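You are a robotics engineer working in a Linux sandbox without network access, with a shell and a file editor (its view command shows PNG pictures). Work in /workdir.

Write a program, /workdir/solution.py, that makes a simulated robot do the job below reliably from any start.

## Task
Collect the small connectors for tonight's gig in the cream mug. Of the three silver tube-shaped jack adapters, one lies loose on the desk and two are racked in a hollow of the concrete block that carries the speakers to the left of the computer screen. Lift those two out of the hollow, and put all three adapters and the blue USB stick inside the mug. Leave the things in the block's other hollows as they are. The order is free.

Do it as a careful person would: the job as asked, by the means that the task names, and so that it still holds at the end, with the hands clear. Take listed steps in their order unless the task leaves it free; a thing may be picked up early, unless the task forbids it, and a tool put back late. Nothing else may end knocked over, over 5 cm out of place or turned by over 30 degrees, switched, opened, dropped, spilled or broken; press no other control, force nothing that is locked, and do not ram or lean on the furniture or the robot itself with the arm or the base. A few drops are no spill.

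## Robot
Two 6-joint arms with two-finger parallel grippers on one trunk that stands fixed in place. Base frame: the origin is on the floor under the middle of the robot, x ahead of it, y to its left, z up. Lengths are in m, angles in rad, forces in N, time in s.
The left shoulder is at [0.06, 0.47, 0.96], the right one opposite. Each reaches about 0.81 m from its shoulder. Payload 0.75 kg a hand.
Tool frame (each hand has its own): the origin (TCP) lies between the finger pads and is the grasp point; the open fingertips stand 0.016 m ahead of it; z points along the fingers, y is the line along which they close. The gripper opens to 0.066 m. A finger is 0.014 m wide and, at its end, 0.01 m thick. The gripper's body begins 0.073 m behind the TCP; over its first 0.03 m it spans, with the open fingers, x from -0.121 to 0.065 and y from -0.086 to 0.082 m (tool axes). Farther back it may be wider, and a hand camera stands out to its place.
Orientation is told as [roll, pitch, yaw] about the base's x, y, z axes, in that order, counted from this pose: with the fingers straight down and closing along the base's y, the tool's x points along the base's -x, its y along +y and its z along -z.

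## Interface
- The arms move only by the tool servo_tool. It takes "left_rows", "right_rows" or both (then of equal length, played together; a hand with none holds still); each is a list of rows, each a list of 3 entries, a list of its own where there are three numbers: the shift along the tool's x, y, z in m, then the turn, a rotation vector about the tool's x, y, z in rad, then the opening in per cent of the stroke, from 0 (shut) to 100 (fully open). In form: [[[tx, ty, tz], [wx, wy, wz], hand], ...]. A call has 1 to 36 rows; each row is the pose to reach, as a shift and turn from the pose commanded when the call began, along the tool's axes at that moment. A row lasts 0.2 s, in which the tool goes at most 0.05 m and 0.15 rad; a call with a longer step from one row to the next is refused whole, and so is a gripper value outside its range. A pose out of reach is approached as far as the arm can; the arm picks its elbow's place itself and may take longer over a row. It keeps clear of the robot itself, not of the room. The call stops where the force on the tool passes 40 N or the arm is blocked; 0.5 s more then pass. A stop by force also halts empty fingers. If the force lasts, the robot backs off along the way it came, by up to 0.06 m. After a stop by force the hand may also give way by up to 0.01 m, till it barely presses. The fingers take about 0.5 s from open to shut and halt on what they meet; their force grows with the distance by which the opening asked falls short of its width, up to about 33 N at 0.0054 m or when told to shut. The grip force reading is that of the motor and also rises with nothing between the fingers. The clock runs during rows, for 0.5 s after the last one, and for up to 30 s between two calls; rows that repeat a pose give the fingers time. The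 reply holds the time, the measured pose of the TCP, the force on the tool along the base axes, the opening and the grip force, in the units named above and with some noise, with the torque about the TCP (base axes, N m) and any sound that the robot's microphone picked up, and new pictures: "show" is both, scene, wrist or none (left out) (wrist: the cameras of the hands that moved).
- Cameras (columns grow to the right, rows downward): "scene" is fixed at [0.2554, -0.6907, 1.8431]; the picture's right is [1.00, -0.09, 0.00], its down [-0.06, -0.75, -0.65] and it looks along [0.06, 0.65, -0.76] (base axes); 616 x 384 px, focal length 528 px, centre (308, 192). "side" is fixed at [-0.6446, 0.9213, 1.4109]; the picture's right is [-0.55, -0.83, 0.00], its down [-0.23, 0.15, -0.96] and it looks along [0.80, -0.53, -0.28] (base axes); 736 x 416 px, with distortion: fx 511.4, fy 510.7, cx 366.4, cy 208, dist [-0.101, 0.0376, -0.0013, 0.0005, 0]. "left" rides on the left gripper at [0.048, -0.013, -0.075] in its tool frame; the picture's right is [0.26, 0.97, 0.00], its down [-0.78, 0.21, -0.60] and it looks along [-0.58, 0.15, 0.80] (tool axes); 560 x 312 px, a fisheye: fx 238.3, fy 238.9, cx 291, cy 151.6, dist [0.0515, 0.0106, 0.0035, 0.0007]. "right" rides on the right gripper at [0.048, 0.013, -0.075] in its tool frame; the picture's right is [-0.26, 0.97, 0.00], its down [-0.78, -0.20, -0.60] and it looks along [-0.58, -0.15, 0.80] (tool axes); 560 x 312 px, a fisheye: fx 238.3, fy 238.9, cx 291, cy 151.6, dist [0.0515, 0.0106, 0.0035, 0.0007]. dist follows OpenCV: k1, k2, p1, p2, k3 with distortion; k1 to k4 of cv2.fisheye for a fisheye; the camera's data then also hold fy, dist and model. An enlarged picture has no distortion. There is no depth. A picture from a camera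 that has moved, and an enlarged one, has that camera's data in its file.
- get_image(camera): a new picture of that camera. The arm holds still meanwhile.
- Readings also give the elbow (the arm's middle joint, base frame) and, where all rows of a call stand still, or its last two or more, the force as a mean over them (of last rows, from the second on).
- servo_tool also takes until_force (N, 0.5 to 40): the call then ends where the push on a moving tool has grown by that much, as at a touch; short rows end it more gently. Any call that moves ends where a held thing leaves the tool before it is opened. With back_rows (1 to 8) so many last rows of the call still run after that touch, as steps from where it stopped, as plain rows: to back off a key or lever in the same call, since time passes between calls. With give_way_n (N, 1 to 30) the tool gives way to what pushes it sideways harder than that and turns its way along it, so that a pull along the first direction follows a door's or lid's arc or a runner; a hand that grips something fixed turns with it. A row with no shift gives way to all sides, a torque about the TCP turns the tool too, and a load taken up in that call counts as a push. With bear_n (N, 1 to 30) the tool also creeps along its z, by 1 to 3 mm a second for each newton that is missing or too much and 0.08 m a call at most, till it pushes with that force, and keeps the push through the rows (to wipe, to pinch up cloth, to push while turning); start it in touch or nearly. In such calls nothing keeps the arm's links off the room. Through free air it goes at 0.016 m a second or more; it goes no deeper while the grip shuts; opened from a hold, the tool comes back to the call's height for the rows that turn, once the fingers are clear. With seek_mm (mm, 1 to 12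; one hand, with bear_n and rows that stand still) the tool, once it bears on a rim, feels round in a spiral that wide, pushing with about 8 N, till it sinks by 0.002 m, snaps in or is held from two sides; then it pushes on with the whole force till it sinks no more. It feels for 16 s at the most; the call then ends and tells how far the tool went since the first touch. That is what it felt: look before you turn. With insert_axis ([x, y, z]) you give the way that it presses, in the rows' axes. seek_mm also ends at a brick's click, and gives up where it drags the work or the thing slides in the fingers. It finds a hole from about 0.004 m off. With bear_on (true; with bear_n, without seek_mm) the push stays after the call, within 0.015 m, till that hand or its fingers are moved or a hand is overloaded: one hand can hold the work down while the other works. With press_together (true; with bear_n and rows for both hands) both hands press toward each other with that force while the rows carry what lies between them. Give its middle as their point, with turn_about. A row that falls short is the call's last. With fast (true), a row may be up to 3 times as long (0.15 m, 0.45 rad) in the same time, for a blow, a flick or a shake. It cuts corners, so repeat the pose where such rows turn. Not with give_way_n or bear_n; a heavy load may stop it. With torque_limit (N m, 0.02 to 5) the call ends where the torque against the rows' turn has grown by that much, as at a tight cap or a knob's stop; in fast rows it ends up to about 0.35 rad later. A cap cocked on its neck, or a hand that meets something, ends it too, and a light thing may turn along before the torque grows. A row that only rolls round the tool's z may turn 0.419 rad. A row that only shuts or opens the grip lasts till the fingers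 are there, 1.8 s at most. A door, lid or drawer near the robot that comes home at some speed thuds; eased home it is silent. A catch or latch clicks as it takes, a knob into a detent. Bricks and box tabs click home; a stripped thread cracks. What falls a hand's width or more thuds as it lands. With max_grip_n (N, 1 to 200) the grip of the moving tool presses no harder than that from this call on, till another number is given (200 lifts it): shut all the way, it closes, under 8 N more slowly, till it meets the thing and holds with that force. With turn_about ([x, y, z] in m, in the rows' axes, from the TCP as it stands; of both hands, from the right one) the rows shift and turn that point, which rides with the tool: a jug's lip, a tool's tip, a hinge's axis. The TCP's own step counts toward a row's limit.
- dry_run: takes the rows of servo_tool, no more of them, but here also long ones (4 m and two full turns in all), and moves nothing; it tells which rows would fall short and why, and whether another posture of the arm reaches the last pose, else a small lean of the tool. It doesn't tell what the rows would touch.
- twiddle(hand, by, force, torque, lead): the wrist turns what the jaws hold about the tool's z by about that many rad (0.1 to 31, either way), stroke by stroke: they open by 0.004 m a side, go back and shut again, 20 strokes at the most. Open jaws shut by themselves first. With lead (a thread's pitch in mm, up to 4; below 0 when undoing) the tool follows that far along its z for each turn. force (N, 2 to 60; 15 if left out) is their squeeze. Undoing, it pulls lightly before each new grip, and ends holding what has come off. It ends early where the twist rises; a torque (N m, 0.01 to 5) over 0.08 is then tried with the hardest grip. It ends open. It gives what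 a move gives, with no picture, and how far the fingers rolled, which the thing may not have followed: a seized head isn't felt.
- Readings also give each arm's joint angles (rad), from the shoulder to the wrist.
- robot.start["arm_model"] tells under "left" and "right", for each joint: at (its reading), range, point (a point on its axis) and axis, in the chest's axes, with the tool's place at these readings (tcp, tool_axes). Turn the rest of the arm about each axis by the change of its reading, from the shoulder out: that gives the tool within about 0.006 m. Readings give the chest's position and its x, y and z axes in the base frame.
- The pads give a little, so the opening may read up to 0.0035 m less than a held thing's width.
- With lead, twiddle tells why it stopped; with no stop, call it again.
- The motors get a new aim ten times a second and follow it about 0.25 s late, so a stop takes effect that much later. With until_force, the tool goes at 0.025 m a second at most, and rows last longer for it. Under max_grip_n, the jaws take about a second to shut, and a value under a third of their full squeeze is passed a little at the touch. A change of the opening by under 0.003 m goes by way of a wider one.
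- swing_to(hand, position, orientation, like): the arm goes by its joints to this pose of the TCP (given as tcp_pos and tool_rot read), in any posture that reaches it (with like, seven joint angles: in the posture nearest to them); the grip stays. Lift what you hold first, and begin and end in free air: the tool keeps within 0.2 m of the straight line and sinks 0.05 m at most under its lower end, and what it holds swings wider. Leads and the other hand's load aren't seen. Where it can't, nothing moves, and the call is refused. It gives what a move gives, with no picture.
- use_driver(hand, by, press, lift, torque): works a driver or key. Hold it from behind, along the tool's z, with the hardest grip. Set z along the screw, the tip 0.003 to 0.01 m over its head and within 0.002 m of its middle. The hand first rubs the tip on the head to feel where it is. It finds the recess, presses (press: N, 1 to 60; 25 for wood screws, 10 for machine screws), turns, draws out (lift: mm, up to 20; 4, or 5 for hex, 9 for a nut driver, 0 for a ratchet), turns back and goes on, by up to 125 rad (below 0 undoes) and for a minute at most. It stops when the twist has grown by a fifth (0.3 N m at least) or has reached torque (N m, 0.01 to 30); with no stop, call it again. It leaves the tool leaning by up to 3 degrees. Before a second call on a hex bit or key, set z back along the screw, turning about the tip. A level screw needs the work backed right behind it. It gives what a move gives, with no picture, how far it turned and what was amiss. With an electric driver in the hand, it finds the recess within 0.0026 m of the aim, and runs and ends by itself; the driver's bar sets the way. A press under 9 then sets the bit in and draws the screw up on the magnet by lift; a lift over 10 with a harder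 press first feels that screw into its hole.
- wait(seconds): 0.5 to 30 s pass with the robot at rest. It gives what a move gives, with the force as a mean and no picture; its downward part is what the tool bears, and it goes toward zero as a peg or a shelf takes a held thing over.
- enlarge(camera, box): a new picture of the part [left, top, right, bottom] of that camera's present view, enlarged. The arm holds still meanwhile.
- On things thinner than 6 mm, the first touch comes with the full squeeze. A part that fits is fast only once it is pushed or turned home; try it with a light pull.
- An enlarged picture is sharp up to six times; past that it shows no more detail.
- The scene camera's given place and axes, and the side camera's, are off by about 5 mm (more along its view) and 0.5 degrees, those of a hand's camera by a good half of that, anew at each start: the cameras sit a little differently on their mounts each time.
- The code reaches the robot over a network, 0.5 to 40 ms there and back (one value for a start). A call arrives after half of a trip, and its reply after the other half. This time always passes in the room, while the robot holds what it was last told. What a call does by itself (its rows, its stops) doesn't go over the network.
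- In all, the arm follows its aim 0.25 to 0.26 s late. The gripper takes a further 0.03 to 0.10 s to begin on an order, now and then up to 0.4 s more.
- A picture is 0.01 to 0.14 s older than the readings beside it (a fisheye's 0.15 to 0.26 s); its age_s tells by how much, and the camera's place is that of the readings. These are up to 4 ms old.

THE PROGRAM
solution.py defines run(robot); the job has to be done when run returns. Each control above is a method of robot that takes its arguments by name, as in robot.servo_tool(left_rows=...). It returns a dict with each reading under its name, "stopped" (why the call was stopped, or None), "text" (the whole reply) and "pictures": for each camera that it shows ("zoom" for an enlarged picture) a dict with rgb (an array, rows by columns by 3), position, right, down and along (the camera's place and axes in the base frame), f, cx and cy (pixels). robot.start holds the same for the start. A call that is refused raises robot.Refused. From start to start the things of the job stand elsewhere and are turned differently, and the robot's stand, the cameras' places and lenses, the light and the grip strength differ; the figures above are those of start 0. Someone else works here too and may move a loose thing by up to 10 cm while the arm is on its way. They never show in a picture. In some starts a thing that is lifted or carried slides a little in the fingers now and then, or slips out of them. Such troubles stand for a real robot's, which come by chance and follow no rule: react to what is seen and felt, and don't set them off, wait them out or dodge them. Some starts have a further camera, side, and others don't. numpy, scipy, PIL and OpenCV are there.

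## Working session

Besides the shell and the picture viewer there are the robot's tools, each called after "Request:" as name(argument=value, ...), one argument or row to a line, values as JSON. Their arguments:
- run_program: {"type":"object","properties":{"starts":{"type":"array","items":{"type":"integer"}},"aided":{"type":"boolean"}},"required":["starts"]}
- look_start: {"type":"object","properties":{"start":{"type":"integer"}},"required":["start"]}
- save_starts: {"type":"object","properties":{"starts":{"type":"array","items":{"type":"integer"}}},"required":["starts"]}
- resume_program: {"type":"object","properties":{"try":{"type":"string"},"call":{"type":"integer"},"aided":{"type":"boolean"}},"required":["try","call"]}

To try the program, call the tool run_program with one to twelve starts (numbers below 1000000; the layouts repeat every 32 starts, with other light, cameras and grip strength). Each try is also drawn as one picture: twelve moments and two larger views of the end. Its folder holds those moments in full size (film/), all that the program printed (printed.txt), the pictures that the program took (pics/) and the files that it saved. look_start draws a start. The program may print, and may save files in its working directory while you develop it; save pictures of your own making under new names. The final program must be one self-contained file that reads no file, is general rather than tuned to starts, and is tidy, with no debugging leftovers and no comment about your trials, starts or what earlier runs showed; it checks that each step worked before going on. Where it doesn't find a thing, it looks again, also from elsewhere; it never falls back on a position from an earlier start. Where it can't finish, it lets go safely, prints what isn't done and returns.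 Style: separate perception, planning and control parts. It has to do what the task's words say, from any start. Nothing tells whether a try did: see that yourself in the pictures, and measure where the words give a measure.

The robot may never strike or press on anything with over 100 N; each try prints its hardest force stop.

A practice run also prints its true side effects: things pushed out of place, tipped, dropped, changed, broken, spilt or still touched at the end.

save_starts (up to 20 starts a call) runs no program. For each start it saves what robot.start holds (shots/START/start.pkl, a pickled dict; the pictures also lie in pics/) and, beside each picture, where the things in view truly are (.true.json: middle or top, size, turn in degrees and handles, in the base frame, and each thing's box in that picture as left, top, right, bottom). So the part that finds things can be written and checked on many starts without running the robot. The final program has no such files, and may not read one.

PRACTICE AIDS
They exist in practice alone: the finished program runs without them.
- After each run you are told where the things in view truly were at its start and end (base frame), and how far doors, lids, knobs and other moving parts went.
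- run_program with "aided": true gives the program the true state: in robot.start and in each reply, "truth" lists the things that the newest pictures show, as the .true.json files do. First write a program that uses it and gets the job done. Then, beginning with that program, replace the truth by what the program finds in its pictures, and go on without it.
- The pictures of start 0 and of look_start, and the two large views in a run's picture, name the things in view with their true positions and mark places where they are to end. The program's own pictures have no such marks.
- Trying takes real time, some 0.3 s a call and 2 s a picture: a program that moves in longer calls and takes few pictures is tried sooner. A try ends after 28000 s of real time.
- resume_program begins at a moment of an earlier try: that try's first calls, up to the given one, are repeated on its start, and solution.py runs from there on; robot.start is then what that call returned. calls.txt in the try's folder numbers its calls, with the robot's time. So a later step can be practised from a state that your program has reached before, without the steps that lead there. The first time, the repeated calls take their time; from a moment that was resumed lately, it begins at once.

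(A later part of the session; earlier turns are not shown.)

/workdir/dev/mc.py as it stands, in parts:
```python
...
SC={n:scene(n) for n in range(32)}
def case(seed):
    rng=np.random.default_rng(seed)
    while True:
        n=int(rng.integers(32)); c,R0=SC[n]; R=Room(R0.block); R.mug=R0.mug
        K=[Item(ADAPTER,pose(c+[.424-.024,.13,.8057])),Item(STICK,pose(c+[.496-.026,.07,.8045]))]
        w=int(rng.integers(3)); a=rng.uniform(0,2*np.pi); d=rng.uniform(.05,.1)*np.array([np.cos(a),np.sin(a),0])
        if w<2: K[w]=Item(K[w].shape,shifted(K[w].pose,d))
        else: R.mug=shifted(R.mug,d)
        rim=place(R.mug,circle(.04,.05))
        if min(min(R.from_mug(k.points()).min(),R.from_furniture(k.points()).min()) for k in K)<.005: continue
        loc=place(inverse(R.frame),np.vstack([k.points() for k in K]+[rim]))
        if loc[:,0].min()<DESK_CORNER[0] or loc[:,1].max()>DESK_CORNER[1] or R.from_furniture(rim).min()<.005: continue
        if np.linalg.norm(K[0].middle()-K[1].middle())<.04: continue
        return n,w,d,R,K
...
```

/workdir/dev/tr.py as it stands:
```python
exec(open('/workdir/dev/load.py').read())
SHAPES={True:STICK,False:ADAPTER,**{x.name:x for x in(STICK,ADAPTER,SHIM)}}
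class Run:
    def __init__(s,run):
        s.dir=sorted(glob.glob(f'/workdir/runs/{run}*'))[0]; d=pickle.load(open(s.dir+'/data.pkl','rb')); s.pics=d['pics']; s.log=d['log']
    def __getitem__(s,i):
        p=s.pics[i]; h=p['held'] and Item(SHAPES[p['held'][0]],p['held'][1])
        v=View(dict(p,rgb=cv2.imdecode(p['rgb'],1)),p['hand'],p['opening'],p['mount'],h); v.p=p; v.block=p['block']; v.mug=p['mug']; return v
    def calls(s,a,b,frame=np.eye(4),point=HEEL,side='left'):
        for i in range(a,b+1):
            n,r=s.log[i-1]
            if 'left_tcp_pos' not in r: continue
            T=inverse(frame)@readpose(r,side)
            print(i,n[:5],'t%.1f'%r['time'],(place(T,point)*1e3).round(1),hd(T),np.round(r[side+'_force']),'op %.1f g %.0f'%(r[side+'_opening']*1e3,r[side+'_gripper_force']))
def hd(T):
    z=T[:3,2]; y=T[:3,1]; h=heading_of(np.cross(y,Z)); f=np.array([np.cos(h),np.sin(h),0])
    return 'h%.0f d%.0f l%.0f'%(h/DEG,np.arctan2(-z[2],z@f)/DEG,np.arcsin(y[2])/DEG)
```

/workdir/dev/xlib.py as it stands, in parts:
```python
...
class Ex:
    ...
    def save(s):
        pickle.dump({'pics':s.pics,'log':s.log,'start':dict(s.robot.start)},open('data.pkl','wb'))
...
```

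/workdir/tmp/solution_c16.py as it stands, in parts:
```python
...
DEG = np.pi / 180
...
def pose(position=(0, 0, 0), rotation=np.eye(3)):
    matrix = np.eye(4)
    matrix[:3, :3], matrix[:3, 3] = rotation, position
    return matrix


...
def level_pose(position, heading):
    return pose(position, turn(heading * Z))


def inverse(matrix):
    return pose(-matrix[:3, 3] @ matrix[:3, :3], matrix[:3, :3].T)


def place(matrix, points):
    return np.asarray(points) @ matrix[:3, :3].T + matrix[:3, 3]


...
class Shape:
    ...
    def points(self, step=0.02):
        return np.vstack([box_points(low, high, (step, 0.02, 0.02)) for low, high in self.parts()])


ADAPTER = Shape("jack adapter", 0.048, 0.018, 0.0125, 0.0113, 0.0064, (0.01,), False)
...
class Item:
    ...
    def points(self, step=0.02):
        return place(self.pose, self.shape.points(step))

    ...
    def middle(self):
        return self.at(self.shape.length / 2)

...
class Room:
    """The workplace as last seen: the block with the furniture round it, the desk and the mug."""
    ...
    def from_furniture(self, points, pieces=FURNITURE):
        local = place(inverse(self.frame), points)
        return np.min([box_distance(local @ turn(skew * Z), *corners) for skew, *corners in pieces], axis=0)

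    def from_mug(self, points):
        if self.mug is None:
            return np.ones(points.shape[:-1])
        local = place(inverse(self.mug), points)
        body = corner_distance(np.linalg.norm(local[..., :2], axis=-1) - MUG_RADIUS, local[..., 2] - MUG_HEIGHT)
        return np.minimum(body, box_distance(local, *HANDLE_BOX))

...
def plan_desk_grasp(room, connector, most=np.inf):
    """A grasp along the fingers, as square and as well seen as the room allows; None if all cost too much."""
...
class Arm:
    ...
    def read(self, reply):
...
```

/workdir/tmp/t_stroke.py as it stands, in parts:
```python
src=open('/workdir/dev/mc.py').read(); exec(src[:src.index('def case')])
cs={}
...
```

```bash
cd /workdir && sed -n 420,605p src/60_job.py; cat dev/load.py; cat dev/trace.py; cat src/30_desk.py
```

```text
                if merit > 0.24 and self.room.on_desk(middle) and self.room.in_sight(view.camera[:3, 3], middle):
                    zoom = self.eyes.look_closely(middle + circle(0.06))
                    merit, found = find_connectors(zoom, shape, middle - shape.height / 2 * Z, 0.012, 0.001)[0]
                    if merit > 0.48:
                        return with_plug(zoom, found) if shape.blue else found
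        return None

    def sight_connector(self, view, connector, desk, reach):
        """The connector as this picture shows it, lying on a desk at that level."""
        middle, camera = connector.middle(), view.camera[:3, 3]
        level = desk + connector.shape.height / 2
        spot = camera + (middle - camera) * (level - camera[2]) / (middle[2] - camera[2])
        heading = heading_of(connector.pose[:3, 0])
        merit, found = find_again(view, connector.shape, np.r_[spot[:2], desk], reach, heading)
        if merit < 0.3:
            raise Setback(f"the {connector.shape.name} is not where it was")
        return found

    def fetch_loose(self, shape):
        connector = None if self.arm.held else self.search(shape)
        if connector:
            self.pick_up(*self.line_up(connector))

    def make_room(self, connector):
        """A grasp for a connector. If the mug leaves only an awkward one, it is slid aside first."""
        self.locate_mug()
        grasp = plan_desk_grasp(self.room, connector, EASY_COST)
        if grasp is None:
            others = [self.search(shape) for shape, count in self.wanted.items() if count and shape != connector.shape]
            shift = plan_mug_shift(self.room, connector, filter(None, others), self.arm.joints)
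            if shift is not None:
                self.slide_mug(shift)
            grasp = plan_desk_grasp(self.room, connector)
        if grasp is None:
            raise Setback(f"the hand has no room at the {connector.shape.name}")
        return grasp

    def line_up(self, connector):
        """Bring the hand over a connector, in a way that leaves it room: gives the connector and the grasp."""
        for last in (False, False, True):
            grasp, before = self.make_room(connector), connector.middle()
            hand = hand_points(grasp.opening)
            self.go(stand_off(connector.pose @ grasp.tool, hand))
            view = self.eyes.look()
            connector = self.sight_connector(view, connector, connector.ground(), 0.035)
            drift = connector.middle() - before
            if not self.note_mug(view) and np.linalg.norm(drift) < 0.015:    # an error of the readings shifts both
                self.room.mug = shifted(self.room.mug, drift)
            gap = approach_gap(self.room, connector.pose @ grasp.tool, hand)
            if gap > 0 if last else gap > min(grasp.gap - 0.002, 0.006) and self.mug_known:
                return connector, grasp
        raise Setback(f"the hand has no room at the {connector.shape.name}")

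    def pick_up(self, connector, grasp):
        """Steer the fingers down round a connector, without turning the hand, and shut them."""
        shape, desk, hand = connector.shape, connector.ground(), hand_points(grasp.opening)
        axes, tip = (connector.pose @ grasp.tool)[:3, :3], place(grasp.tool, TIP)

        def above(level):
            return backed_up_to(pose(place(connector.pose, tip), axes) @ pose(-TIP), hand, level)

        self.arm.set_opening(grasp.opening)
        self.way_out = self.rise
        for height in (0.06, 0.025):
            self.arm.move(above(desk + height), 0.08, 0.002)
            connector = self.sight_connector(self.eyes.look(), connector, desk, 0.015)
        level = desk + 0.014
        for tolerance in (0.004, 0.005, 0.007):
            self.arm.move(above(level), within=0.001)
            desk = self.arm.touch_down(0.05, axes[:, 2])
            connector = self.sight_connector(self.eyes.look(), connector, desk, 0.012)
            miss = place(inverse(connector.pose), place(self.arm.tool, TIP)) - tip
            if np.abs(miss[:2]).max() < tolerance:
                break
            level = desk + 0.005
            self.arm.move(backed_up_to(self.arm.tool, hand, level), within=0.003)
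        else:
            raise Setback(f"the fingers did not get round the {shape.name}")
        lean = abs(self.arm.tool[2, 1])
        if lean * grasp.opening > 0.005:    # the lower finger of a leaning hand leaves the desk as it closes
            self.arm.set_opening((grasp.opening + shape.width) / 2)
        self.arm.press(shifted(self.arm.tool, -(0.001 + lean * (grasp.opening - shape.width)) * Z))
        self.grip(connector)

    def rise(self):
        """Draw back along the fingers to the height for travel."""
        self.arm.move(backed_up_to(self.arm.tool, self.arm.hand(), self.room.desk + TRAVEL_HEIGHT), 0.1, 0.005)

    # --- the mug -------------------------------------------------------------

    def locate_mug(self):
        """Find the mug and its handle, unless they are known."""
        if self.mug_known:
            return
        for spot, view in self.desk_views(DESK_SPOTS):
            mug, merit = find_mug(view, spot, 0.2, 0.04)
            if merit > 0.2:
                foot = np.r_[mug[:2, 3], spot[2]]
                tool = plan_view(self.room, foot + 0.04 * Z)
                if tool is not None:
                    self.go(tool)
                    view = self.eyes.look()
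                    mug, merit = find_mug(view, foot, 0.12, 0.04)
            if merit > 0.45:
                self.room.mug, self.mug_known = with_handle(view, mug), True
                return
        raise Setback("the mug was not found")

    def note_mug(self, view, reach=0.13):
        """Follow the mug if the picture shows it, and tell whether it does. Moved far, it may have turned too."""
        mug, merit = find_mug(view, self.room.mug[:3, 3], reach)
        if merit > 0.42:
            shift = mug[:3, 3] - self.room.mug[:3, 3]
            self.room.mug = shifted(self.room.mug, shift)
            self.mug_known &= np.linalg.norm(shift[:2]) < 0.04
        return merit > 0.42

    def sight_mug(self, reach):
        if not (self.note_mug(self.eyes.look(), reach) and self.mug_known):
            self.mug_known = False
            raise Setback("the mug is not where it was")

    def enter_mug(self, entry, hand):
        """Steer the hand down to a pose that counts from the mug's foot."""
        self.go(way_into_mug(self.room.mug, entry, hand)[0])
        self.sight_mug(0.13)
        self.way_out = self.rise
        self.arm.move(way_into_mug(self.room.mug, entry, hand)[1], 0.08, 0.002)
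        self.sight_mug(0.02)
        _, over, inside = way_into_mug(self.room.mug, entry, hand)
        self.arm.move(over, within=0.001)
        self.way_out = self.leave_mug
        self.arm.move(inside, within=0.002)

    def leave_mug(self):
        above = self.room.mug[2, 3] + MUG_HEIGHT + 0.032 - lowest(self.arm.tool, self.arm.hand())
        self.arm.move(shifted(self.arm.tool, above * Z), 0.1, 0.005)

    def mug_in_place(self):
        return np.linalg.norm(self.mug_offset) < 0.015

    def slide_mug(self, shift):
        """Take the mug by its wall and slide it over the desk."""
        self.locate_mug()
        entry = plan_pinch(self.room, shift, self.arm.joints)
        if entry is None or self.arm.held:
            raise Setback("the hand cannot take the mug")
        self.arm.set_opening(PINCH_OPENING)
        self.enter_mug(entry, hand_points(PINCH_OPENING))
        start, mug, offset = self.arm.tool, self.room.mug, self.mug_offset
        try:
            if self.arm.feels_something():
                self.arm.move(shifted(start, shift), within=0.003)
        finally:
            self.room.mug = shifted(mug, (self.arm.tool - start)[:3, 3])
            self.arm.set_opening(PINCH_OPENING)
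            self.back_out()
            self.mug_known &= self.note_mug(self.eyes.look())
            self.mug_offset = offset + (self.room.mug - mug)[:3, 3] * [1, 1, 0]
        if np.linalg.norm(self.mug_offset - offset - shift) > 0.015:
            raise Setback("the mug did not follow the hand")

    def deliver(self):
        """Lower the held connector into the mug and let it go there."""
        self.back_out()
        held = self.arm.held
        if not held:
            return
        self.locate_mug()
        opening = max(self.arm.opening, held.shape.width) + RELEASE_PLAY
        hand = np.vstack([hand_points(opening), held.points()])
        self.enter_mug(plan_release(self.room, hand, held, self.arm.joints), hand)
        load = place(inverse(self.room.mug) @ self.arm.tool, held.middle())
        if load[2] > MUG_HEIGHT or np.linalg.norm(load[:2]) > MUG_ROOM:
            raise Setback(f"the {held.shape.name} did not get into the mug")
        self.arm.release(opening)
        self.back_out()
        if self.arm.feels_something():
            self.arm.held = held
            raise Setback(f"the {held.shape.name} is still in the fingers")
        self.wanted[held.shape] = max(self.wanted[held.shape] - 1, 0)
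        print(f"A {held.shape.name} is in the mug.")


def run(robot):
    Job(robot).run()
import glob,pickle,sys,time,json
sys.path.insert(0,'/workdir/dev'); from sheet import sheet
for _f in sorted(glob.glob('/workdir/src/*.py')): exec(compile(open(_f).read(),_f,'exec'))
np.set_printoptions(precision=4,suppress=True,linewidth=170)
def oldview(p,mount=np.eye(4)): return View(p,pose(p['tcp'],p['R']),p['open'],mount)
def readpose(r,side='left'): return pose(r[side+'_tcp_pos'],Rotation.from_euler('xyz',r[side+'_tool_rot']).as_matrix()@FINGERS_DOWN)
def six(T): return np.r_[T[:3,3]*1e3,turn_vector(T[:3,:3])/DEG].round(1)
def draw(v,curves,k=2,col=(0,255,0),im=None,gamma=1,r=1):
    if im is None: im=cv2.resize((255*(v.rgb/255)**gamma).astype(np.uint8),None,fx=k,fy=k,interpolation=cv2.INTER_CUBIC)
    for u in np.vstack(curves):
        if np.all(abs(u)<1e4): cv2.circle(im,tuple(np.round((u+.5)*k-.5).astype(int).tolist()),r,col,-1)
    return im
def load(run):
    d=pickle.load(open(glob.glob(f'/workdir/runs/{run}*/data.pkl')[0],'rb')); V=[]
    for p in d['pics']:
        v=View(p,readpose(p['reply']),p['reply']['left_opening'],d['mount']) if p['cam']=='left' else View(p)
        v.tag=p['tag']; v.pic=p; v.zoom=p.get('model') is None; v.truth=p['reply'].get('truth',[]); V.append(v)
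    return d,V
def img(v): return v.rgb.astype(np.uint8)
def trueblock(c): return level_pose(np.array([.743,.219,.994])+c+turn(28*DEG*Z)@[-.13,.1069,0],28*DEG)
def truefaces(truth,B0):
    o=[]
    for t in truth:
        if t['name']=='jack adapter' and t['centre'][2]>.95:
            a=np.radians(t['yaw']+90); o.append(np.r_[place(inverse(B0),np.array(t['centre'])-.024*np.array([np.cos(a),np.sin(a),0]))[:2]*1e3,t['yaw']+62].round(1))
    return o


import pickle,time as _time
np.set_printoptions(precision=3,suppress=True,linewidth=170)
def six(T): return np.r_[T[:3,3]*1e3,turn_vector(T[:3,:3])/DEG].round(1)
LOG=[]; CAP=700
def say(*a): LOG.append(('%d '%len(SPY.log))+' '.join(map(str,a)))
class Spy:
    def __init__(s,robot):
        s.r=robot; s.start=robot.start; s.Refused=robot.Refused; s.pics=[]; s.log=[]; s.rd=robot.start; s.now=[t for t in robot.start.get('truth',[]) if t['name'] in('jack adapter','usb stick','mug')]
    def __getattr__(s,name):
        f=getattr(s.r,name)
        def g(**k):
            if len(s.log)>CAP: raise SystemExit('cap')
            r=f(**k); rest={a:b for a,b in r.items() if a not in('pictures','text')}
            if 'truth' in rest: s.now=rest['truth']=[t for t in rest['truth'] if t['name'] in('jack adapter','usb stick','mug','wooden shim','leather pick pouch')]
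            s.log.append((name,rest))
            if "left_tcp_pos" in rest: s.rd=rest
            if r.get('stopped'): say('STOP',r['stopped'],r['text'][:0])
            if 'sound' in r['text'] or 'hear' in r['text']: say('SOUND',[l for l in r['text'].split('\n') if 'sound' in l or 'hear' in l])
            for c,p in (r.get('pictures') or {}).items():
                E=JOB.helper if k.get('camera')=='right' or c=='right' else JOB.eyes
                s.pics.append(dict(p,rgb=cv2.imencode('.png',np.asarray(p['rgb']))[1],call=len(s.log),truth=s.now,hand=E.arm.tool,opening=E.arm.opening,mount=E.mount,side=E.arm.side,
                   held=E.arm.held and (E.arm.held.shape.name,E.arm.held.pose),block=JOB.room and JOB.room.block,mug=JOB.room and JOB.room.mug,tag=STACK[-1] if STACK else ''))
            return r
        return g
STACK=[]
def _wrap(name,show):
    f=globals()[name]
    def g(*a,**k):
        t=_time.process_time(); r=f(*a,**k); say(' ',name,'p%d'%(len(SPY.pics)-1),show(r,*a),'%.1fs'%(_time.process_time()-t)); return r
    globals()[name]=g
def mm(p): return (np.asarray(p)*1e3).round(1)
def hd(T):
    z=T[:3,2]; y=T[:3,1]; h=heading_of(np.cross(y,Z)); f=np.array([np.cos(h),np.sin(h),0])
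    return 'h%.0f d%.0f l%.0f'%(h/DEG,np.arctan2(-z[2],z@f)/DEG,np.arcsin(y[2])/DEG)
def truth(): return ' '.join('%s%s y%d t%d'%(t['name'][0],mm(t['centre']).round().astype(int),t['yaw'],t['tilt']) for t in SPY.now)
_wrap('find_mount',lambda r,*a:(six(r[0]),round(r[1],2)))
_wrap('find_block',lambda r,*a:(six(r[0]) if r[0] is not None else None,round(r[1],2)))
_wrap('find_mug',lambda r,*a:(mm(r[0][:3,3]) if r[0] is not None else None,round(float(r[1]),2)))
_wrap('with_handle',lambda r,*a:'%.0f'%(heading_of(r[:3,0])/DEG))
_wrap('find_barrel_faces',lambda r,*a:' '.join('%.2f%s'%(m,mm(p)) for m,p in r)+' '+truth())
_wrap('find_again',lambda r,*a:'%.2f%s h%.0f'%(r[0],mm(r[1].middle()),heading_of(r[1].pose[:3,0])/DEG) if r[1] else None)
_fc=find_connectors
_wrap('find_connectors',lambda r,*a:' '.join('%.2f%s h%.0f'%(m,mm(c.middle()),heading_of(c.pose[:3,0])/DEG) for m,c in r if m>.15))
_wrap('plan_mug_shift',lambda r,*a:r is not None and mm(r))
_wrap('plan_desk_grasp',lambda r,*a:r and '%s tip %s op %.0f gap %.0f'%(hd(r.tool),mm(place(r.tool,TIP)),r.opening*1e3,r.gap*1e3))
_wrap('plan_barrel_grasp',lambda r,*a:r and '%s heel %s op %.0f gap %.1f'%(hd(r.tool),mm(place(r.tool,HEEL)),r.opening*1e3,r.gap*1e3))
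_wrap('plan_stroke',lambda r,room,held,*a:[(hd(T),mm(place(T,held.at(0))),'slope %.1f'%(np.arcsin((T@held.pose)[2,0])/DEG)) for T in r])
def hp(S): return '%s h%.1f p%.1f r%.1f'%(mm(S[:3,3]),heading_of(S[:3,0])/DEG,np.arcsin(S[2,0])/DEG,np.arcsin(S[2,1])/DEG)
_wrap('follow_shim',lambda r,*a:'%.2f'%r[1])
_wrap('find_shim',lambda r,*a:'%s %.2f'%(hp(r[0]),r[1]))
_wrap('plan_rake',lambda r,S,H:(r and '%s %.3f way %s'%(hd(r[0]),stretch(r[0]),mm(r[1])),'hold %.3f'%stretch(S@SHIM_HOLDS['right'])))
_wrap('plan_shim_grip',lambda r,S:'%s %.3f'%(hd(r),stretch(S@r)))
_wrap('plan_shim_return',lambda r,*a:hp(r))
_wrap('plan_release',lambda r,room,hand,held,*a:'%s mid %s'%(hd(r),mm(place(r,held.middle()))))
_fc2=find_connectors
def find_connectors(*a,**k): return (_fc if len(a)>5 else _fc2)(*a,**k)
def _method(cls,name,show=None):
    f=getattr(cls,name)
    def g(self,*a,**k):
        if not show: say(name,*[x.name for x in a if isinstance(x,Shape)]); STACK.append(name)
        try: r=f(self,*a,**k)
        except Exception as e:
            if not hasattr(e,'said'): e.said=1; say('EXC in',name,repr(e))
            raise
        finally:
            if not show: STACK.pop()
        if show: say(' ',name,'p%d'%(len(SPY.pics)-1),show(self,r,*a))
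        return r
    setattr(cls,name,g)
for _n in('calibrate','locate_block','fetch_racked','fetch_loose','deliver','take_barrel','take_shim','pass_shim','lay_shim_back','pull_forward','search','look_into_hollow','put_down','slide_mug'): _method(Job,_n)
_method(Job,'steer',lambda s,r,T,*a:'heel %s miss %s F %s'%(mm(place(s.in_block_frame(),HEEL)),mm(place(s.in_block_frame(),HEEL)-place(T,HEEL)),np.round(SPY.rd['left_force'])))
_method(Job,'grip',lambda s,r,*a:'op %.1f held %s %s'%(s.arm.opening*1e3,six(s.arm.held.pose),truth()))
_method(Job,'sight_mug',lambda s,r,*a:'mug %s held mid %s %s'%(mm(s.room.mug[:3,3]),mm(place(s.arm.tool,s.arm.held.middle() if s.arm.held else TIP)-s.room.mug[:3,3]),truth()))
_method(Arm,'touch_down',lambda s,r,*a:'%.1f F %s'%(r*1e3,np.round(SPY.rd[s.side+'_force'])))
_method(Job,'sight_shim',lambda s,r,e,*a:'%s | in hand %s'%(hp(r),six(inverse(r)@e.arm.tool@inverse(SHIM_HOLDS[e.arm.side]))))
_method(Job,'sight_held_shim',lambda s,r:str(six(s.arm.held.pose)))
_method(Job,'grip_shim',lambda s,r,a:'op %.1f %s'%(a.opening*1e3,truth()))
def run(robot):
    global SPY,JOB
    SPY=Spy(robot); JOB=Job(SPY)
    try: JOB.run()
    finally:
        open('trace.txt','w').write('\n'.join(LOG)+'\n'); pickle.dump(dict(pics=SPY.pics,log=SPY.log),open('data.pkl','wb'))
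        print('calls',len(SPY.log),'pics',len(SPY.pics),'cpu',round(_time.process_time()))


# --- the things on the desk --------------------------------------------------

def top_view(view, middle, reach, cell):
    """The picture laid on a level plane: the places, their colours and which of them it shows."""
    steps = span(-reach, reach, cell)
    places = (middle + lattice(steps, steps, [0])).reshape(len(steps), -1, 3)
    pixels = view.pixels(places)
    return places, view.colours(pixels), view.shows(pixels)


def coolness(colours):
    """Blue against red. The wood of the desk is the warmest thing, in light and in shade."""
    return np.log((colours[..., 2] + 10) / (colours[..., 0] + 10))


def ramp(values, low, high):
    return np.clip((values - low) / (high - low), 0, 1).astype(np.float32)


def mean_under(kernel, values, seen, least=0.6):
    """The mean of the seen values under a kernel; it sinks where too few are seen."""
    kernel = (kernel / kernel.sum()).astype(np.float32)
    sums = cv2.filter2D(np.dstack([values * seen, seen]).astype(np.float32), -1, kernel, borderType=cv2.BORDER_CONSTANT)
    return sums[..., 0] / np.maximum(sums[..., 1], least)


def narrow_parts(image, width):
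    """What rises above its surroundings in an image and is less than so many cells wide."""
    size = int(width / 2) * 2 + 1
    return image - cv2.morphologyEx(image, cv2.MORPH_OPEN, np.ones((size, size), np.uint8))


def busyness(colours, seen, cell):
    """The relative change of colour per millimetre at the edges round each cell."""
    slopes = np.gradient(cv2.GaussianBlur(np.log(colours + 10), (0, 0), 0.0004 / cell), 1000 * cell, axis=(0, 1))
    steepness = np.sqrt(np.square(slopes).sum(0).mean(-1)) * cv2.erode(seen.astype(np.uint8), None)
    disc = cv2.getStructuringElement(cv2.MORPH_ELLIPSE, (int(0.009 / cell) | 1,) * 2)
    return cv2.morphologyEx(steepness, cv2.MORPH_CLOSE, disc)


def creaminess(colours, wood):
    red, green, blue = np.moveaxis(colours, -1, 0)
    return ramp(coolness(colours) - wood, 0.25, 0.6) * ramp(green, 90, 190) * (red > blue)


def connector_looks(shape, colours, seen, cell, known):
    """For each cell of a top view, how like a body, a plug and the bare desk it looks.

    Where the thing is known to be, a paler blue will do for the stick, since glare washes
    it out, and sharp edges will do for an adapter, since it mirrors the desk.
    """
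    cool = coolness(colours)
    wood = np.percentile(cool[seen], 10)
    smooth = cv2.GaussianBlur(np.where(seen, cool, 2), (0, 0), 0.001 / cell)
    ground = smooth - narrow_parts(smooth, 0.026 / cell)
    blue = ramp(cool - wood, 0.6, 1.0) if known and shape.blue else ramp(cool - wood, 1.2, 1.6)
    odd = ramp(cool - ground, 0.1, 0.35)
    bare = 1 - np.maximum(odd, ramp(ground - wood, 0.45, 0.7))
    if shape.blue:
        dark = ramp(narrow_parts(-np.log(colours[..., 1] + 10), 0.04 / cell), 0.3, 0.7)
        return blue, (odd + dark) / 2 * (1 - blue), bare
    other = np.maximum(blue, ramp(cool - wood, 0.4, 0.7) * ramp(colours[..., 1], 170, 210))
    other = cv2.dilate(other - narrow_parts(other, 0.004 / cell), np.ones((int(0.004 / cell) | 1,) * 2, np.uint8))
    metal = odd * (1 - other)
    if known:
        busy = ramp(busyness(colours, seen, cell), 0.035, 0.1)
        metal, bare = 0.4 * metal + 0.6 * busy, 0.4 * bare + 0.6 * (1 - busy)
    return metal, metal, bare


def find_connectors(view, shape, spot, reach, cell, headings=None, count=1):
    """Connectors that lie within reach of a point of the desk: (merit, connector), best first."""
    known = headings is not None
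    headings = headings if known else span(0, 350, 10) * DEG
    margin, middle = 0.044, spot + shape.height / 2 * Z
    places, colours, seen = top_view(view, middle, reach + margin, cell)
    if seen.mean() < 0.05:
        raise Setback("that part of the desk is out of the camera's sight")
    body_look, plug_look, bare = connector_looks(shape, colours, seen, cell, known)
    steps, sight = span(-margin, margin, cell), middle - view.camera[:3, 3]
    ray = np.outer(span(-0.3, 0.3, 0.15) * shape.height, sight / sight[2])
    rays = lattice(steps, steps, [0]).reshape(len(steps), -1, 1, 3) + ray
    merits = []
    for heading in headings:
        local = rays @ turn(heading * Z) + shape.length / 2 * X
        body, plug = (box_distance(local, *box).min(-1) for box in shape.parts())
        thick, thin = mean_under(body < 0, body_look, seen), mean_under((plug < 0) & (body > 0), plug_look, seen)
        fill = 0.85 * thick + 0.15 * thin if shape.blue else np.sqrt(np.maximum(thick * thin, 0))
        outside, (along, across, _) = np.minimum(body, plug), np.moveaxis(local[:, :, 2], -1, 0)
        sides = (along < 0, along > shape.length, across > 0, across < 0)
        taken = [mean_under((outside > 0.002) & (outside < 0.008) & side, 1 - bare, seen, 0.3) for side in sides]
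        merits.append(fill - 0.5 * np.mean(taken[2:], 0) - 0.5 * np.max(taken, 0))
    merit, best_heading = np.max(merits, 0), np.argmax(merits, 0)
    merit[np.abs(places - spot)[..., :2].max(-1) > reach] = -1
    found = []
    for _ in range(count):
        best = np.unravel_index(merit.argmax(), merit.shape)
        lying = level_pose(places[best], headings[best_heading[best]]) @ pose(-shape.length / 2 * X)
        found.append((merit[best], Item(shape, lying)))
        merit[np.linalg.norm(places - places[best], axis=-1) < 0.04] = -1
    return found


def grain_heading(view, connector):
    """The connector's heading, from the way that its edges and glints run."""
    places, colours, seen = top_view(view, connector.middle(), 0.032, 0.0005)
    local = place(inverse(connector.pose), places)
    near = np.min([box_distance(local, *box) for box in connector.shape.parts()], 0) < 0.003
    near &= cv2.erode(seen.astype(np.uint8), np.ones((7, 7), np.uint8)) > 0
    slope_x, slope_y = np.gradient(cv2.GaussianBlur(np.log(colours + 10), (0, 0), 1), axis=(0, 1))
    rough = heading_of(connector.pose[:3, 0])
    slopes = ((slope_y - 1j * slope_x) * np.exp(-1j * rough))[near]
    return rough + np.angle((slopes ** 2)[np.abs(slopes.imag) < 0.6 * np.abs(slopes.real)].sum()) / 2


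def find_again(view, shape, spot, reach, heading):
    """A connector whose place and heading are roughly known, found closely: (merit, connector)."""
    _, rough = find_connectors(view, shape, spot, reach, 0.0007, heading + span(-20, 20, 8) * DEG)[0]
    foot = rough.middle() - shape.height / 2 * Z
    return find_connectors(view, shape, foot, 0.006, 0.0007, [grain_heading(view, rough)])[0]


def with_plug(view, stick):
    """The stick, turned end for end if the outline of its plug shows better that way."""
    _, (low, high) = stick.shape.parts()
    corners = [(low[0] + 0.003, low[1], high[2]), (high[0], low[1], high[2]), high, (low[0] + 0.003, high[1], high[2])]
    sides = [np.linspace(*ends, 8)[1:-1] for ends in zip(corners, corners[1:])]
    shifts = lattice(span(-0.005, 0.005, 0.0005), span(-0.003, 0.003, 0.0005), [0])
    gap = max(1.0, 0.0006 * view.focal[0] / np.linalg.norm(stick.middle() - view.camera[:3, 3]))

    def support(option):
        curves = [view.pixels(place(option.pose, side + shifts[:, None])) for side in sides]
        return np.prod([edge_support(view, [curve], gap) for curve in curves], 0).max()

    return max(stick, Item(stick.shape, stick.pose @ level_pose(low[0] * X, np.pi)), key=support)


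def mug_edges(camera):
    """The edge of a mug's bore and its silhouette, as a camera sees them; all in the mug's frame."""
    facing, half = heading_of(camera), np.arccos(min(MUG_RADIUS / np.hypot(*camera[:2]), 1))

    def arc(radius, height, first, last):
        angle = facing + np.linspace(first, last, int(abs(last - first) / 0.13) + 2)
        return np.column_stack([radius * np.cos(angle), radius * np.sin(angle), height + 0 * angle])

    lip = MUG_HEIGHT - 0.002
    top, foot = arc(MUG_RADIUS, lip, half, 2 * np.pi - half), arc(MUG_RADIUS, 0.003, -half, half)
    wall = [foot, np.linspace(top[-1], foot[0], 10), np.linspace(foot[-1], top[0], 10)]
    return [arc(MUG_BORE, lip, 2 * np.pi, 0), top] + (wall if half > 0.7 else [])


def fit_mug(view, guess):
    """The mug's pose from its edges, and the merit of the fit, which sinks if the rim is hidden."""
    camera, rim = place(inverse(guess), view.camera[:3, 3]), pose(MUG_HEIGHT * Z)
    edges = mug_edges(camera)

    def outline(view, change):
        return [view.pixels(place(guess @ rim @ nudge(np.r_[change, 0]) @ inverse(rim), edge)) for edge in edges]

    reaches = np.array([0.006, 0.005, 0.0035, 0.0025, 0.0015, 0.001]) / np.linalg.norm(camera - MUG_HEIGHT * Z)
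    change, merit = fit_outline([view], outline, [0.008, 0.008, 0.012, 0.04, 0.04], reaches, rising_step)
    return shifted(guess, change[:3]), merit * min(view.shows(outline(view, change)[0]).mean() / 0.5, 1)


def find_mug(view, spot, reach, slack=0.016):
    """The upright mug within reach of a point of the desk, whose level may be off by slack, and the fit's merit."""
    cell, fits = 0.0015, []
    steps = span(-0.048, 0.048, cell)
    radius = np.hypot(*np.meshgrid(steps, steps))
    above = max(view.camera[2, 3] - spot[2] - MUG_HEIGHT, 0.05)
    for rise in np.linspace(-slack, slack, int(20 * slack / above) + 2):
        places, colours, seen = top_view(view, spot + (MUG_HEIGHT + rise) * Z, reach + 0.048, cell)
        if seen.mean() < 0.05:
            continue
        cream = creaminess(colours, np.percentile(coolness(colours[seen]), 10))
        rim, outside, inside = (mean_under((radius > low) & (radius < high), cream, seen) for low, high in
                                ((MUG_BORE, MUG_RADIUS), (MUG_RADIUS + 0.002, 0.047), (0.026, MUG_BORE - 0.002)))
        score = (rim - 0.5 * (outside + inside)) * (np.abs(places - spot)[..., :2].max(-1) <= reach)
        best = np.unravel_index(score.argmax(), score.shape)
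        fits.append(fit_mug(view, pose(places[best] - MUG_HEIGHT * Z)))
    return max(fits, key=lambda fit: fit[1], default=(None, 0))


def with_handle(view, mug):
    """The mug's pose, turned to where the picture shows its handle or cannot show it."""
    body, covered = place(mug, MUG_OUTLINE * [1.05, 1.05, 1]), np.zeros(view.rgb.shape[:2], np.uint8)
    cv2.fillConvexPoly(covered, cv2.convexHull(view.pixels(body).astype(np.int32)), 255)
    turned = [level_pose(mug[:3, 3], heading) for heading in np.arange(0, 360, 3) * DEG]
    pixels = view.pixels(np.array([place(option, HANDLE_LOOP) for option in turned]))
    seen, colours = view.shows(pixels) & (view.colours(pixels, covered) == 0), view.colours(pixels)
    cream = creaminess(colours, np.percentile(coolness(colours), 10))
    score = np.where(seen, cream, 0.3).mean(1)
    return turned[np.argmax(sum(np.roll(score, shift) for shift in range(-2, 3)))]
```

```bash
cd /workdir && cat runs/078_start368/calls.txt | sed -n 95,150p | cut -c1-200; ls runs/078_start368/pics | head -100 | tr '\n' ' '
```

```text
95 170.2 s servo_tool
96 172.5 s servo_tool
97 172.6 s get_image
98 172.6 s enlarge
99 174.8 s servo_tool
100 174.8 s get_image
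101 174.9 s enlarge
102 176.6 s servo_tool
103 176.6 s get_image
104 176.7 s enlarge
105 181.3 s servo_tool
106 187.6 s servo_tool
107 188.7 s servo_tool
108 188.7 s get_image
109 192.2 s enlarge
110 199.3 s servo_tool
111 199.3 s get_image
112 201.8 s servo_tool
113 204.1 s servo_tool
114 204.1 s get_image
115 206.9 s servo_tool
116 210.3 s servo_tool
117 212.4 s servo_tool
118 212.4 s get_image
119 215.9 s enlarge
120 217.7 s enlarge
121 221.6 s servo_tool
122 222.7 s servo_tool
123 222.7 s get_image
124 226.6 s enlarge
125 232.9 s servo_tool
126 234.0 s servo_tool
127 234.1 s get_image
128 237.2 s enlarge
129 250.7 s servo_tool
130 251.8 s servo_tool
131 251.8 s get_image
132 255.6 s enlarge
133 257.3 s enlarge
134 261.5 s servo_tool
135 262.6 s servo_tool
136 262.7 s get_image
137 266.2 s enlarge
138 272.2 s servo_tool
139 273.3 s servo_tool
140 273.3 s get_image
141 276.7 s enlarge
142 287.4 s servo_tool
143 288.5 s servo_tool
144 288.5 s get_image
145 292.7 s enlarge
146 294.4 s enlarge
147 298.7 s servo_tool
148 299.8 s servo_tool
149 299.8 s get_image
150 303.3 s enlarge
000_left.json 000_left.png 000_right.json 000_right.png 000_scene.json 000_scene.png 000_side.json 000_side.png 009_left.json 009_left.png 010_zoom.json 010_zoom.png 013_zoom.json 013_zoom.png 017_left.json 017_left.png 022_left.json 022_left.png 025_left.json 025_left.png 028_left.json 028_left.png 031_left.json 031_left.png 032_zoom.json 032_zoom.png 035_left.json 035_left.png 036_zoom.json 036_zoom.png 038_left.json 038_left.png 039_zoom.json 039_zoom.png 043_left.json 043_left.png 048_left.json 048_left.png 050_left.json 050_left.png 061_left.json 061_left.png 063_left.json 063_left.png 072_left.json 072_left.png 075_left.json 075_left.png 076_zoom.json 076_zoom.png 079_left.json 079_left.png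 080_zoom.json 080_zoom.png 082_left.json 082_left.png 083_zoom.json 083_zoom.png 087_left.json 087_left.png 092_left.json 092_left.png 103_left.json 103_left.png 105_left.json 105_left.png 116_left.json 116_left.png 119_left.json 119_left.png 120_zoom.json 120_zoom.png 122_left.json 122_left.png 123_zoom.json 123_zoom.png 125_left.json 125_left.png 126_zoom.json 126_zoom.png 131_left.json 131_left.png 132_zoom.json 132_zoom.png 135_left.json 135_left.png 139_left.json 139_left.png 143_left.json 143_left.png 144_zoom.json 144_zoom.png 146_zoom.json 146_zoom.png 149_left.json 149_left.png 150_zoom.json 150_zoom.png 154_left.json 154_left.png 
```

```bash
cd /workdir && cat > tmp/an368.py <<'E'
src=open('dev/mc.py').read(); exec(src[:src.index('def case')])
c,R0=SC[16]; print(c, six(R0.block), six(R0.mug))
R=Room(R0.block); R.mug=level_pose((0.477,0.374,0.8),-111*DEG)@pose(-.019*X)
print('mug',six(R.mug))
for yaw in (-83+90,-83-90,-83):
    k=Item(ADAPTER,level_pose((0.467,0.496,.8057),yaw*DEG)@pose(-.024*X))
    print(yaw,'in frame',place(inverse(R.frame),k.middle()),'furn',R.from_furniture(k.points()).min(),'mug',R.from_mug(k.points()).min())
    g=plan_desk_grasp(R,k); print(g and (hd(k.pose@g.tool),g.gap,g.cost))
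E
python tmp/an368.py; ls runs/078_start368/pics | tr '\n' ' ' | cut -c1500-
```

```text
[0.1  0.35 0.  ] [678.  602.4 994.    0.    0.   28. ] [ 483.8  391.7  800.    -0.    -0.  -111. ]
mug [ 483.8  391.7  800.    -0.    -0.  -111. ]
7 in frame [-0.211  -0.1064 -0.1883] furn 0.1279236665807416 mug 0.06078339192209558
('h172 d110 l0', np.float64(0.016410107992160514), np.float64(0.727033325804763))
-173 in frame [-0.211  -0.1064 -0.1883] furn 0.12661130088588904 mug 0.06030392052655587
('h172 d125 l4', np.float64(0.019481505378219015), np.float64(0.9780916696259072))
-83 in frame [-0.211  -0.1064 -0.1883] furn 0.13729070143769548 mug 0.04253702537509212
('h97 d105 l0', np.float64(0.038068417755370385), np.float64(0.12440624506335102))
son 165_zoom.png 169_left.json 169_left.png 170_zoom.json 170_zoom.png 174_left.json 174_left.png 175_zoom.json 175_zoom.png 176_zoom.json 176_zoom.png 179_left.json 179_left.png 180_zoom.json 180_zoom.png 184_left.json 184_left.png 185_zoom.json 185_zoom.png 189_left.json 189_left.png 190_zoom.json 190_zoom.png 191_zoom.json 191_zoom.png 194_left.json 194_left.png 195_zoom.json 195_zoom.png 199_left.json 199_left.png 200_zoom.json 200_zoom.png 204_left.json 204_left.png 205_zoom.json 205_zoom.png 208_left.json 208_left.png 211_left.json 211_left.png 214_left.json 214_left.png 225_left.json 225_left.png 231_left.json 231_left.png 235_left.json 235_left.png 246_left.json 246_left.png 248_left.json 248_left.png 251_left.json 251_left.png 252_zoom.json 252_zoom.png 254_left.json 254_left.png 255_zoom.json 255_zoom.png 257_left.json 257_left.png 258_zoom.json 258_zoom.png 263_left.json 263_left.png 264_zoom.json 264_zoom.png 267_left.json 267_left.png 268_zoom.json 268_zoom.png 272_left.json 272_left.png 273_zoom.json 273_zoom.png 274_zoom.json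 274_zoom.png 277_left.json 277_left.png 278_zoom.json 278_zoom.png 282_left.json 282_left.png 283_zoom.json 283_zoom.png 286_left.json 286_left.png 287_zoom.json 287_zoom.png 291_left.json 291_left.png 292_zoom.json 292_zoom.png 293_zoom.json 293_zoom.png 296_left.json 296_left.png 297_zoom.json 297_zoom.png 301_left.json 301_left.png 302_zoom.json 302_zoom.png 305_left.json 305_left.png 306_zoom.json 306_zoom.png 309_left.json 309_left.png 312_left.json 312_left.png 315_left.json 315_left.png 316_zoom.json 316_zoom.png 318_left.json 318_left.png 319_zoom.json 319_zoom.png 321_left.json 321_left.png 322_zoom.json 322_zoom.png 326_left.json 326_left.png 327_zoom.json 327_zoom.png 328_zoom.json 328_zoom.png 331_left.json 331_left.png 332_zoom.json 332_zoom.png 336_left.json 336_left.png 337_zoom.json 337_zoom.png 338_zoom.json 338_zoom.png 341_left.json 341_left.png 342_zoom.json 342_zoom.png 345_left.json 345_left.png 346_zoom.json 346_zoom.png 349_left.json 349_left.png 350_zoom.json 350_zoom.png 354_left.json 354_left.png 355_zoom.json 355_zoom.png 358_left.json 358_left.png 359_zoom.json 359_zoom.png 363_left.json 363_left.png 364_zoom.json 364_zoom.png 365_zoom.json 365_zoom.png 368_left.json 368_left.png 369_zoom.json 369_zoom.png 372_left.json 372_left.png 375_left.json 375_left.png 377_left.json 377_left.png 
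```

```bash
cd /workdir && cat tmp/sheet2.py; python - <<'E'
from PIL import Image, ImageDraw
import glob
ids=[135,139,143,144,146,149,150,154,155,156,159,160,164,165,169,170,174,175,176,179]
fs=[]
for i in ids:
    g=glob.glob(f'/workdir/runs/078_start368/pics/{i:03d}_*.png')
    if g: fs.append((i,g[0]))
W,H=400,223
im=Image.new('RGB',(W*4,H*5))
for n,(i,f) in enumerate(fs):
    a=Image.open(f).convert('RGB'); a.thumbnail((W,H)); d=ImageDraw.Draw(a); d.text((3,3),str(i),fill=(255,255,0))
    im.paste(a,((n%4)*W,(n//4)*H))
im.save('/workdir/tmp/z.png')
E
```

```text
import sys,cv2,numpy as np,glob
run=sys.argv[1]; ids=sys.argv[2].split(); cols=int(sys.argv[3]); w=int(sys.argv[4]); h=int(sys.argv[5])
crop=[int(x) for x in sys.argv[6].split(',')] if len(sys.argv)>6 else None
tiles=[]
for i in ids:
    f=glob.glob(f'/workdir/runs/{run}*/pics/{i}_*.png')[0]; im=cv2.imread(f)
    if crop and 'zoom' not in f: im=im[crop[1]:crop[3],crop[0]:crop[2]]
    im=cv2.resize(im,(w,h),interpolation=cv2.INTER_CUBIC)[::-1,::-1]; im=(255*(im/255.)**.6).astype(np.uint8).copy()
    cv2.putText(im,i,(3,14),0,.5,(0,255,0),1); tiles.append(im)
tiles+=[tiles[0]*0]*(-len(tiles)%cols)
cv2.imwrite('/workdir/tmp/z.png',np.vstack([np.hstack(tiles[i:i+cols]) for i in range(0,len(tiles),cols)]))
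```

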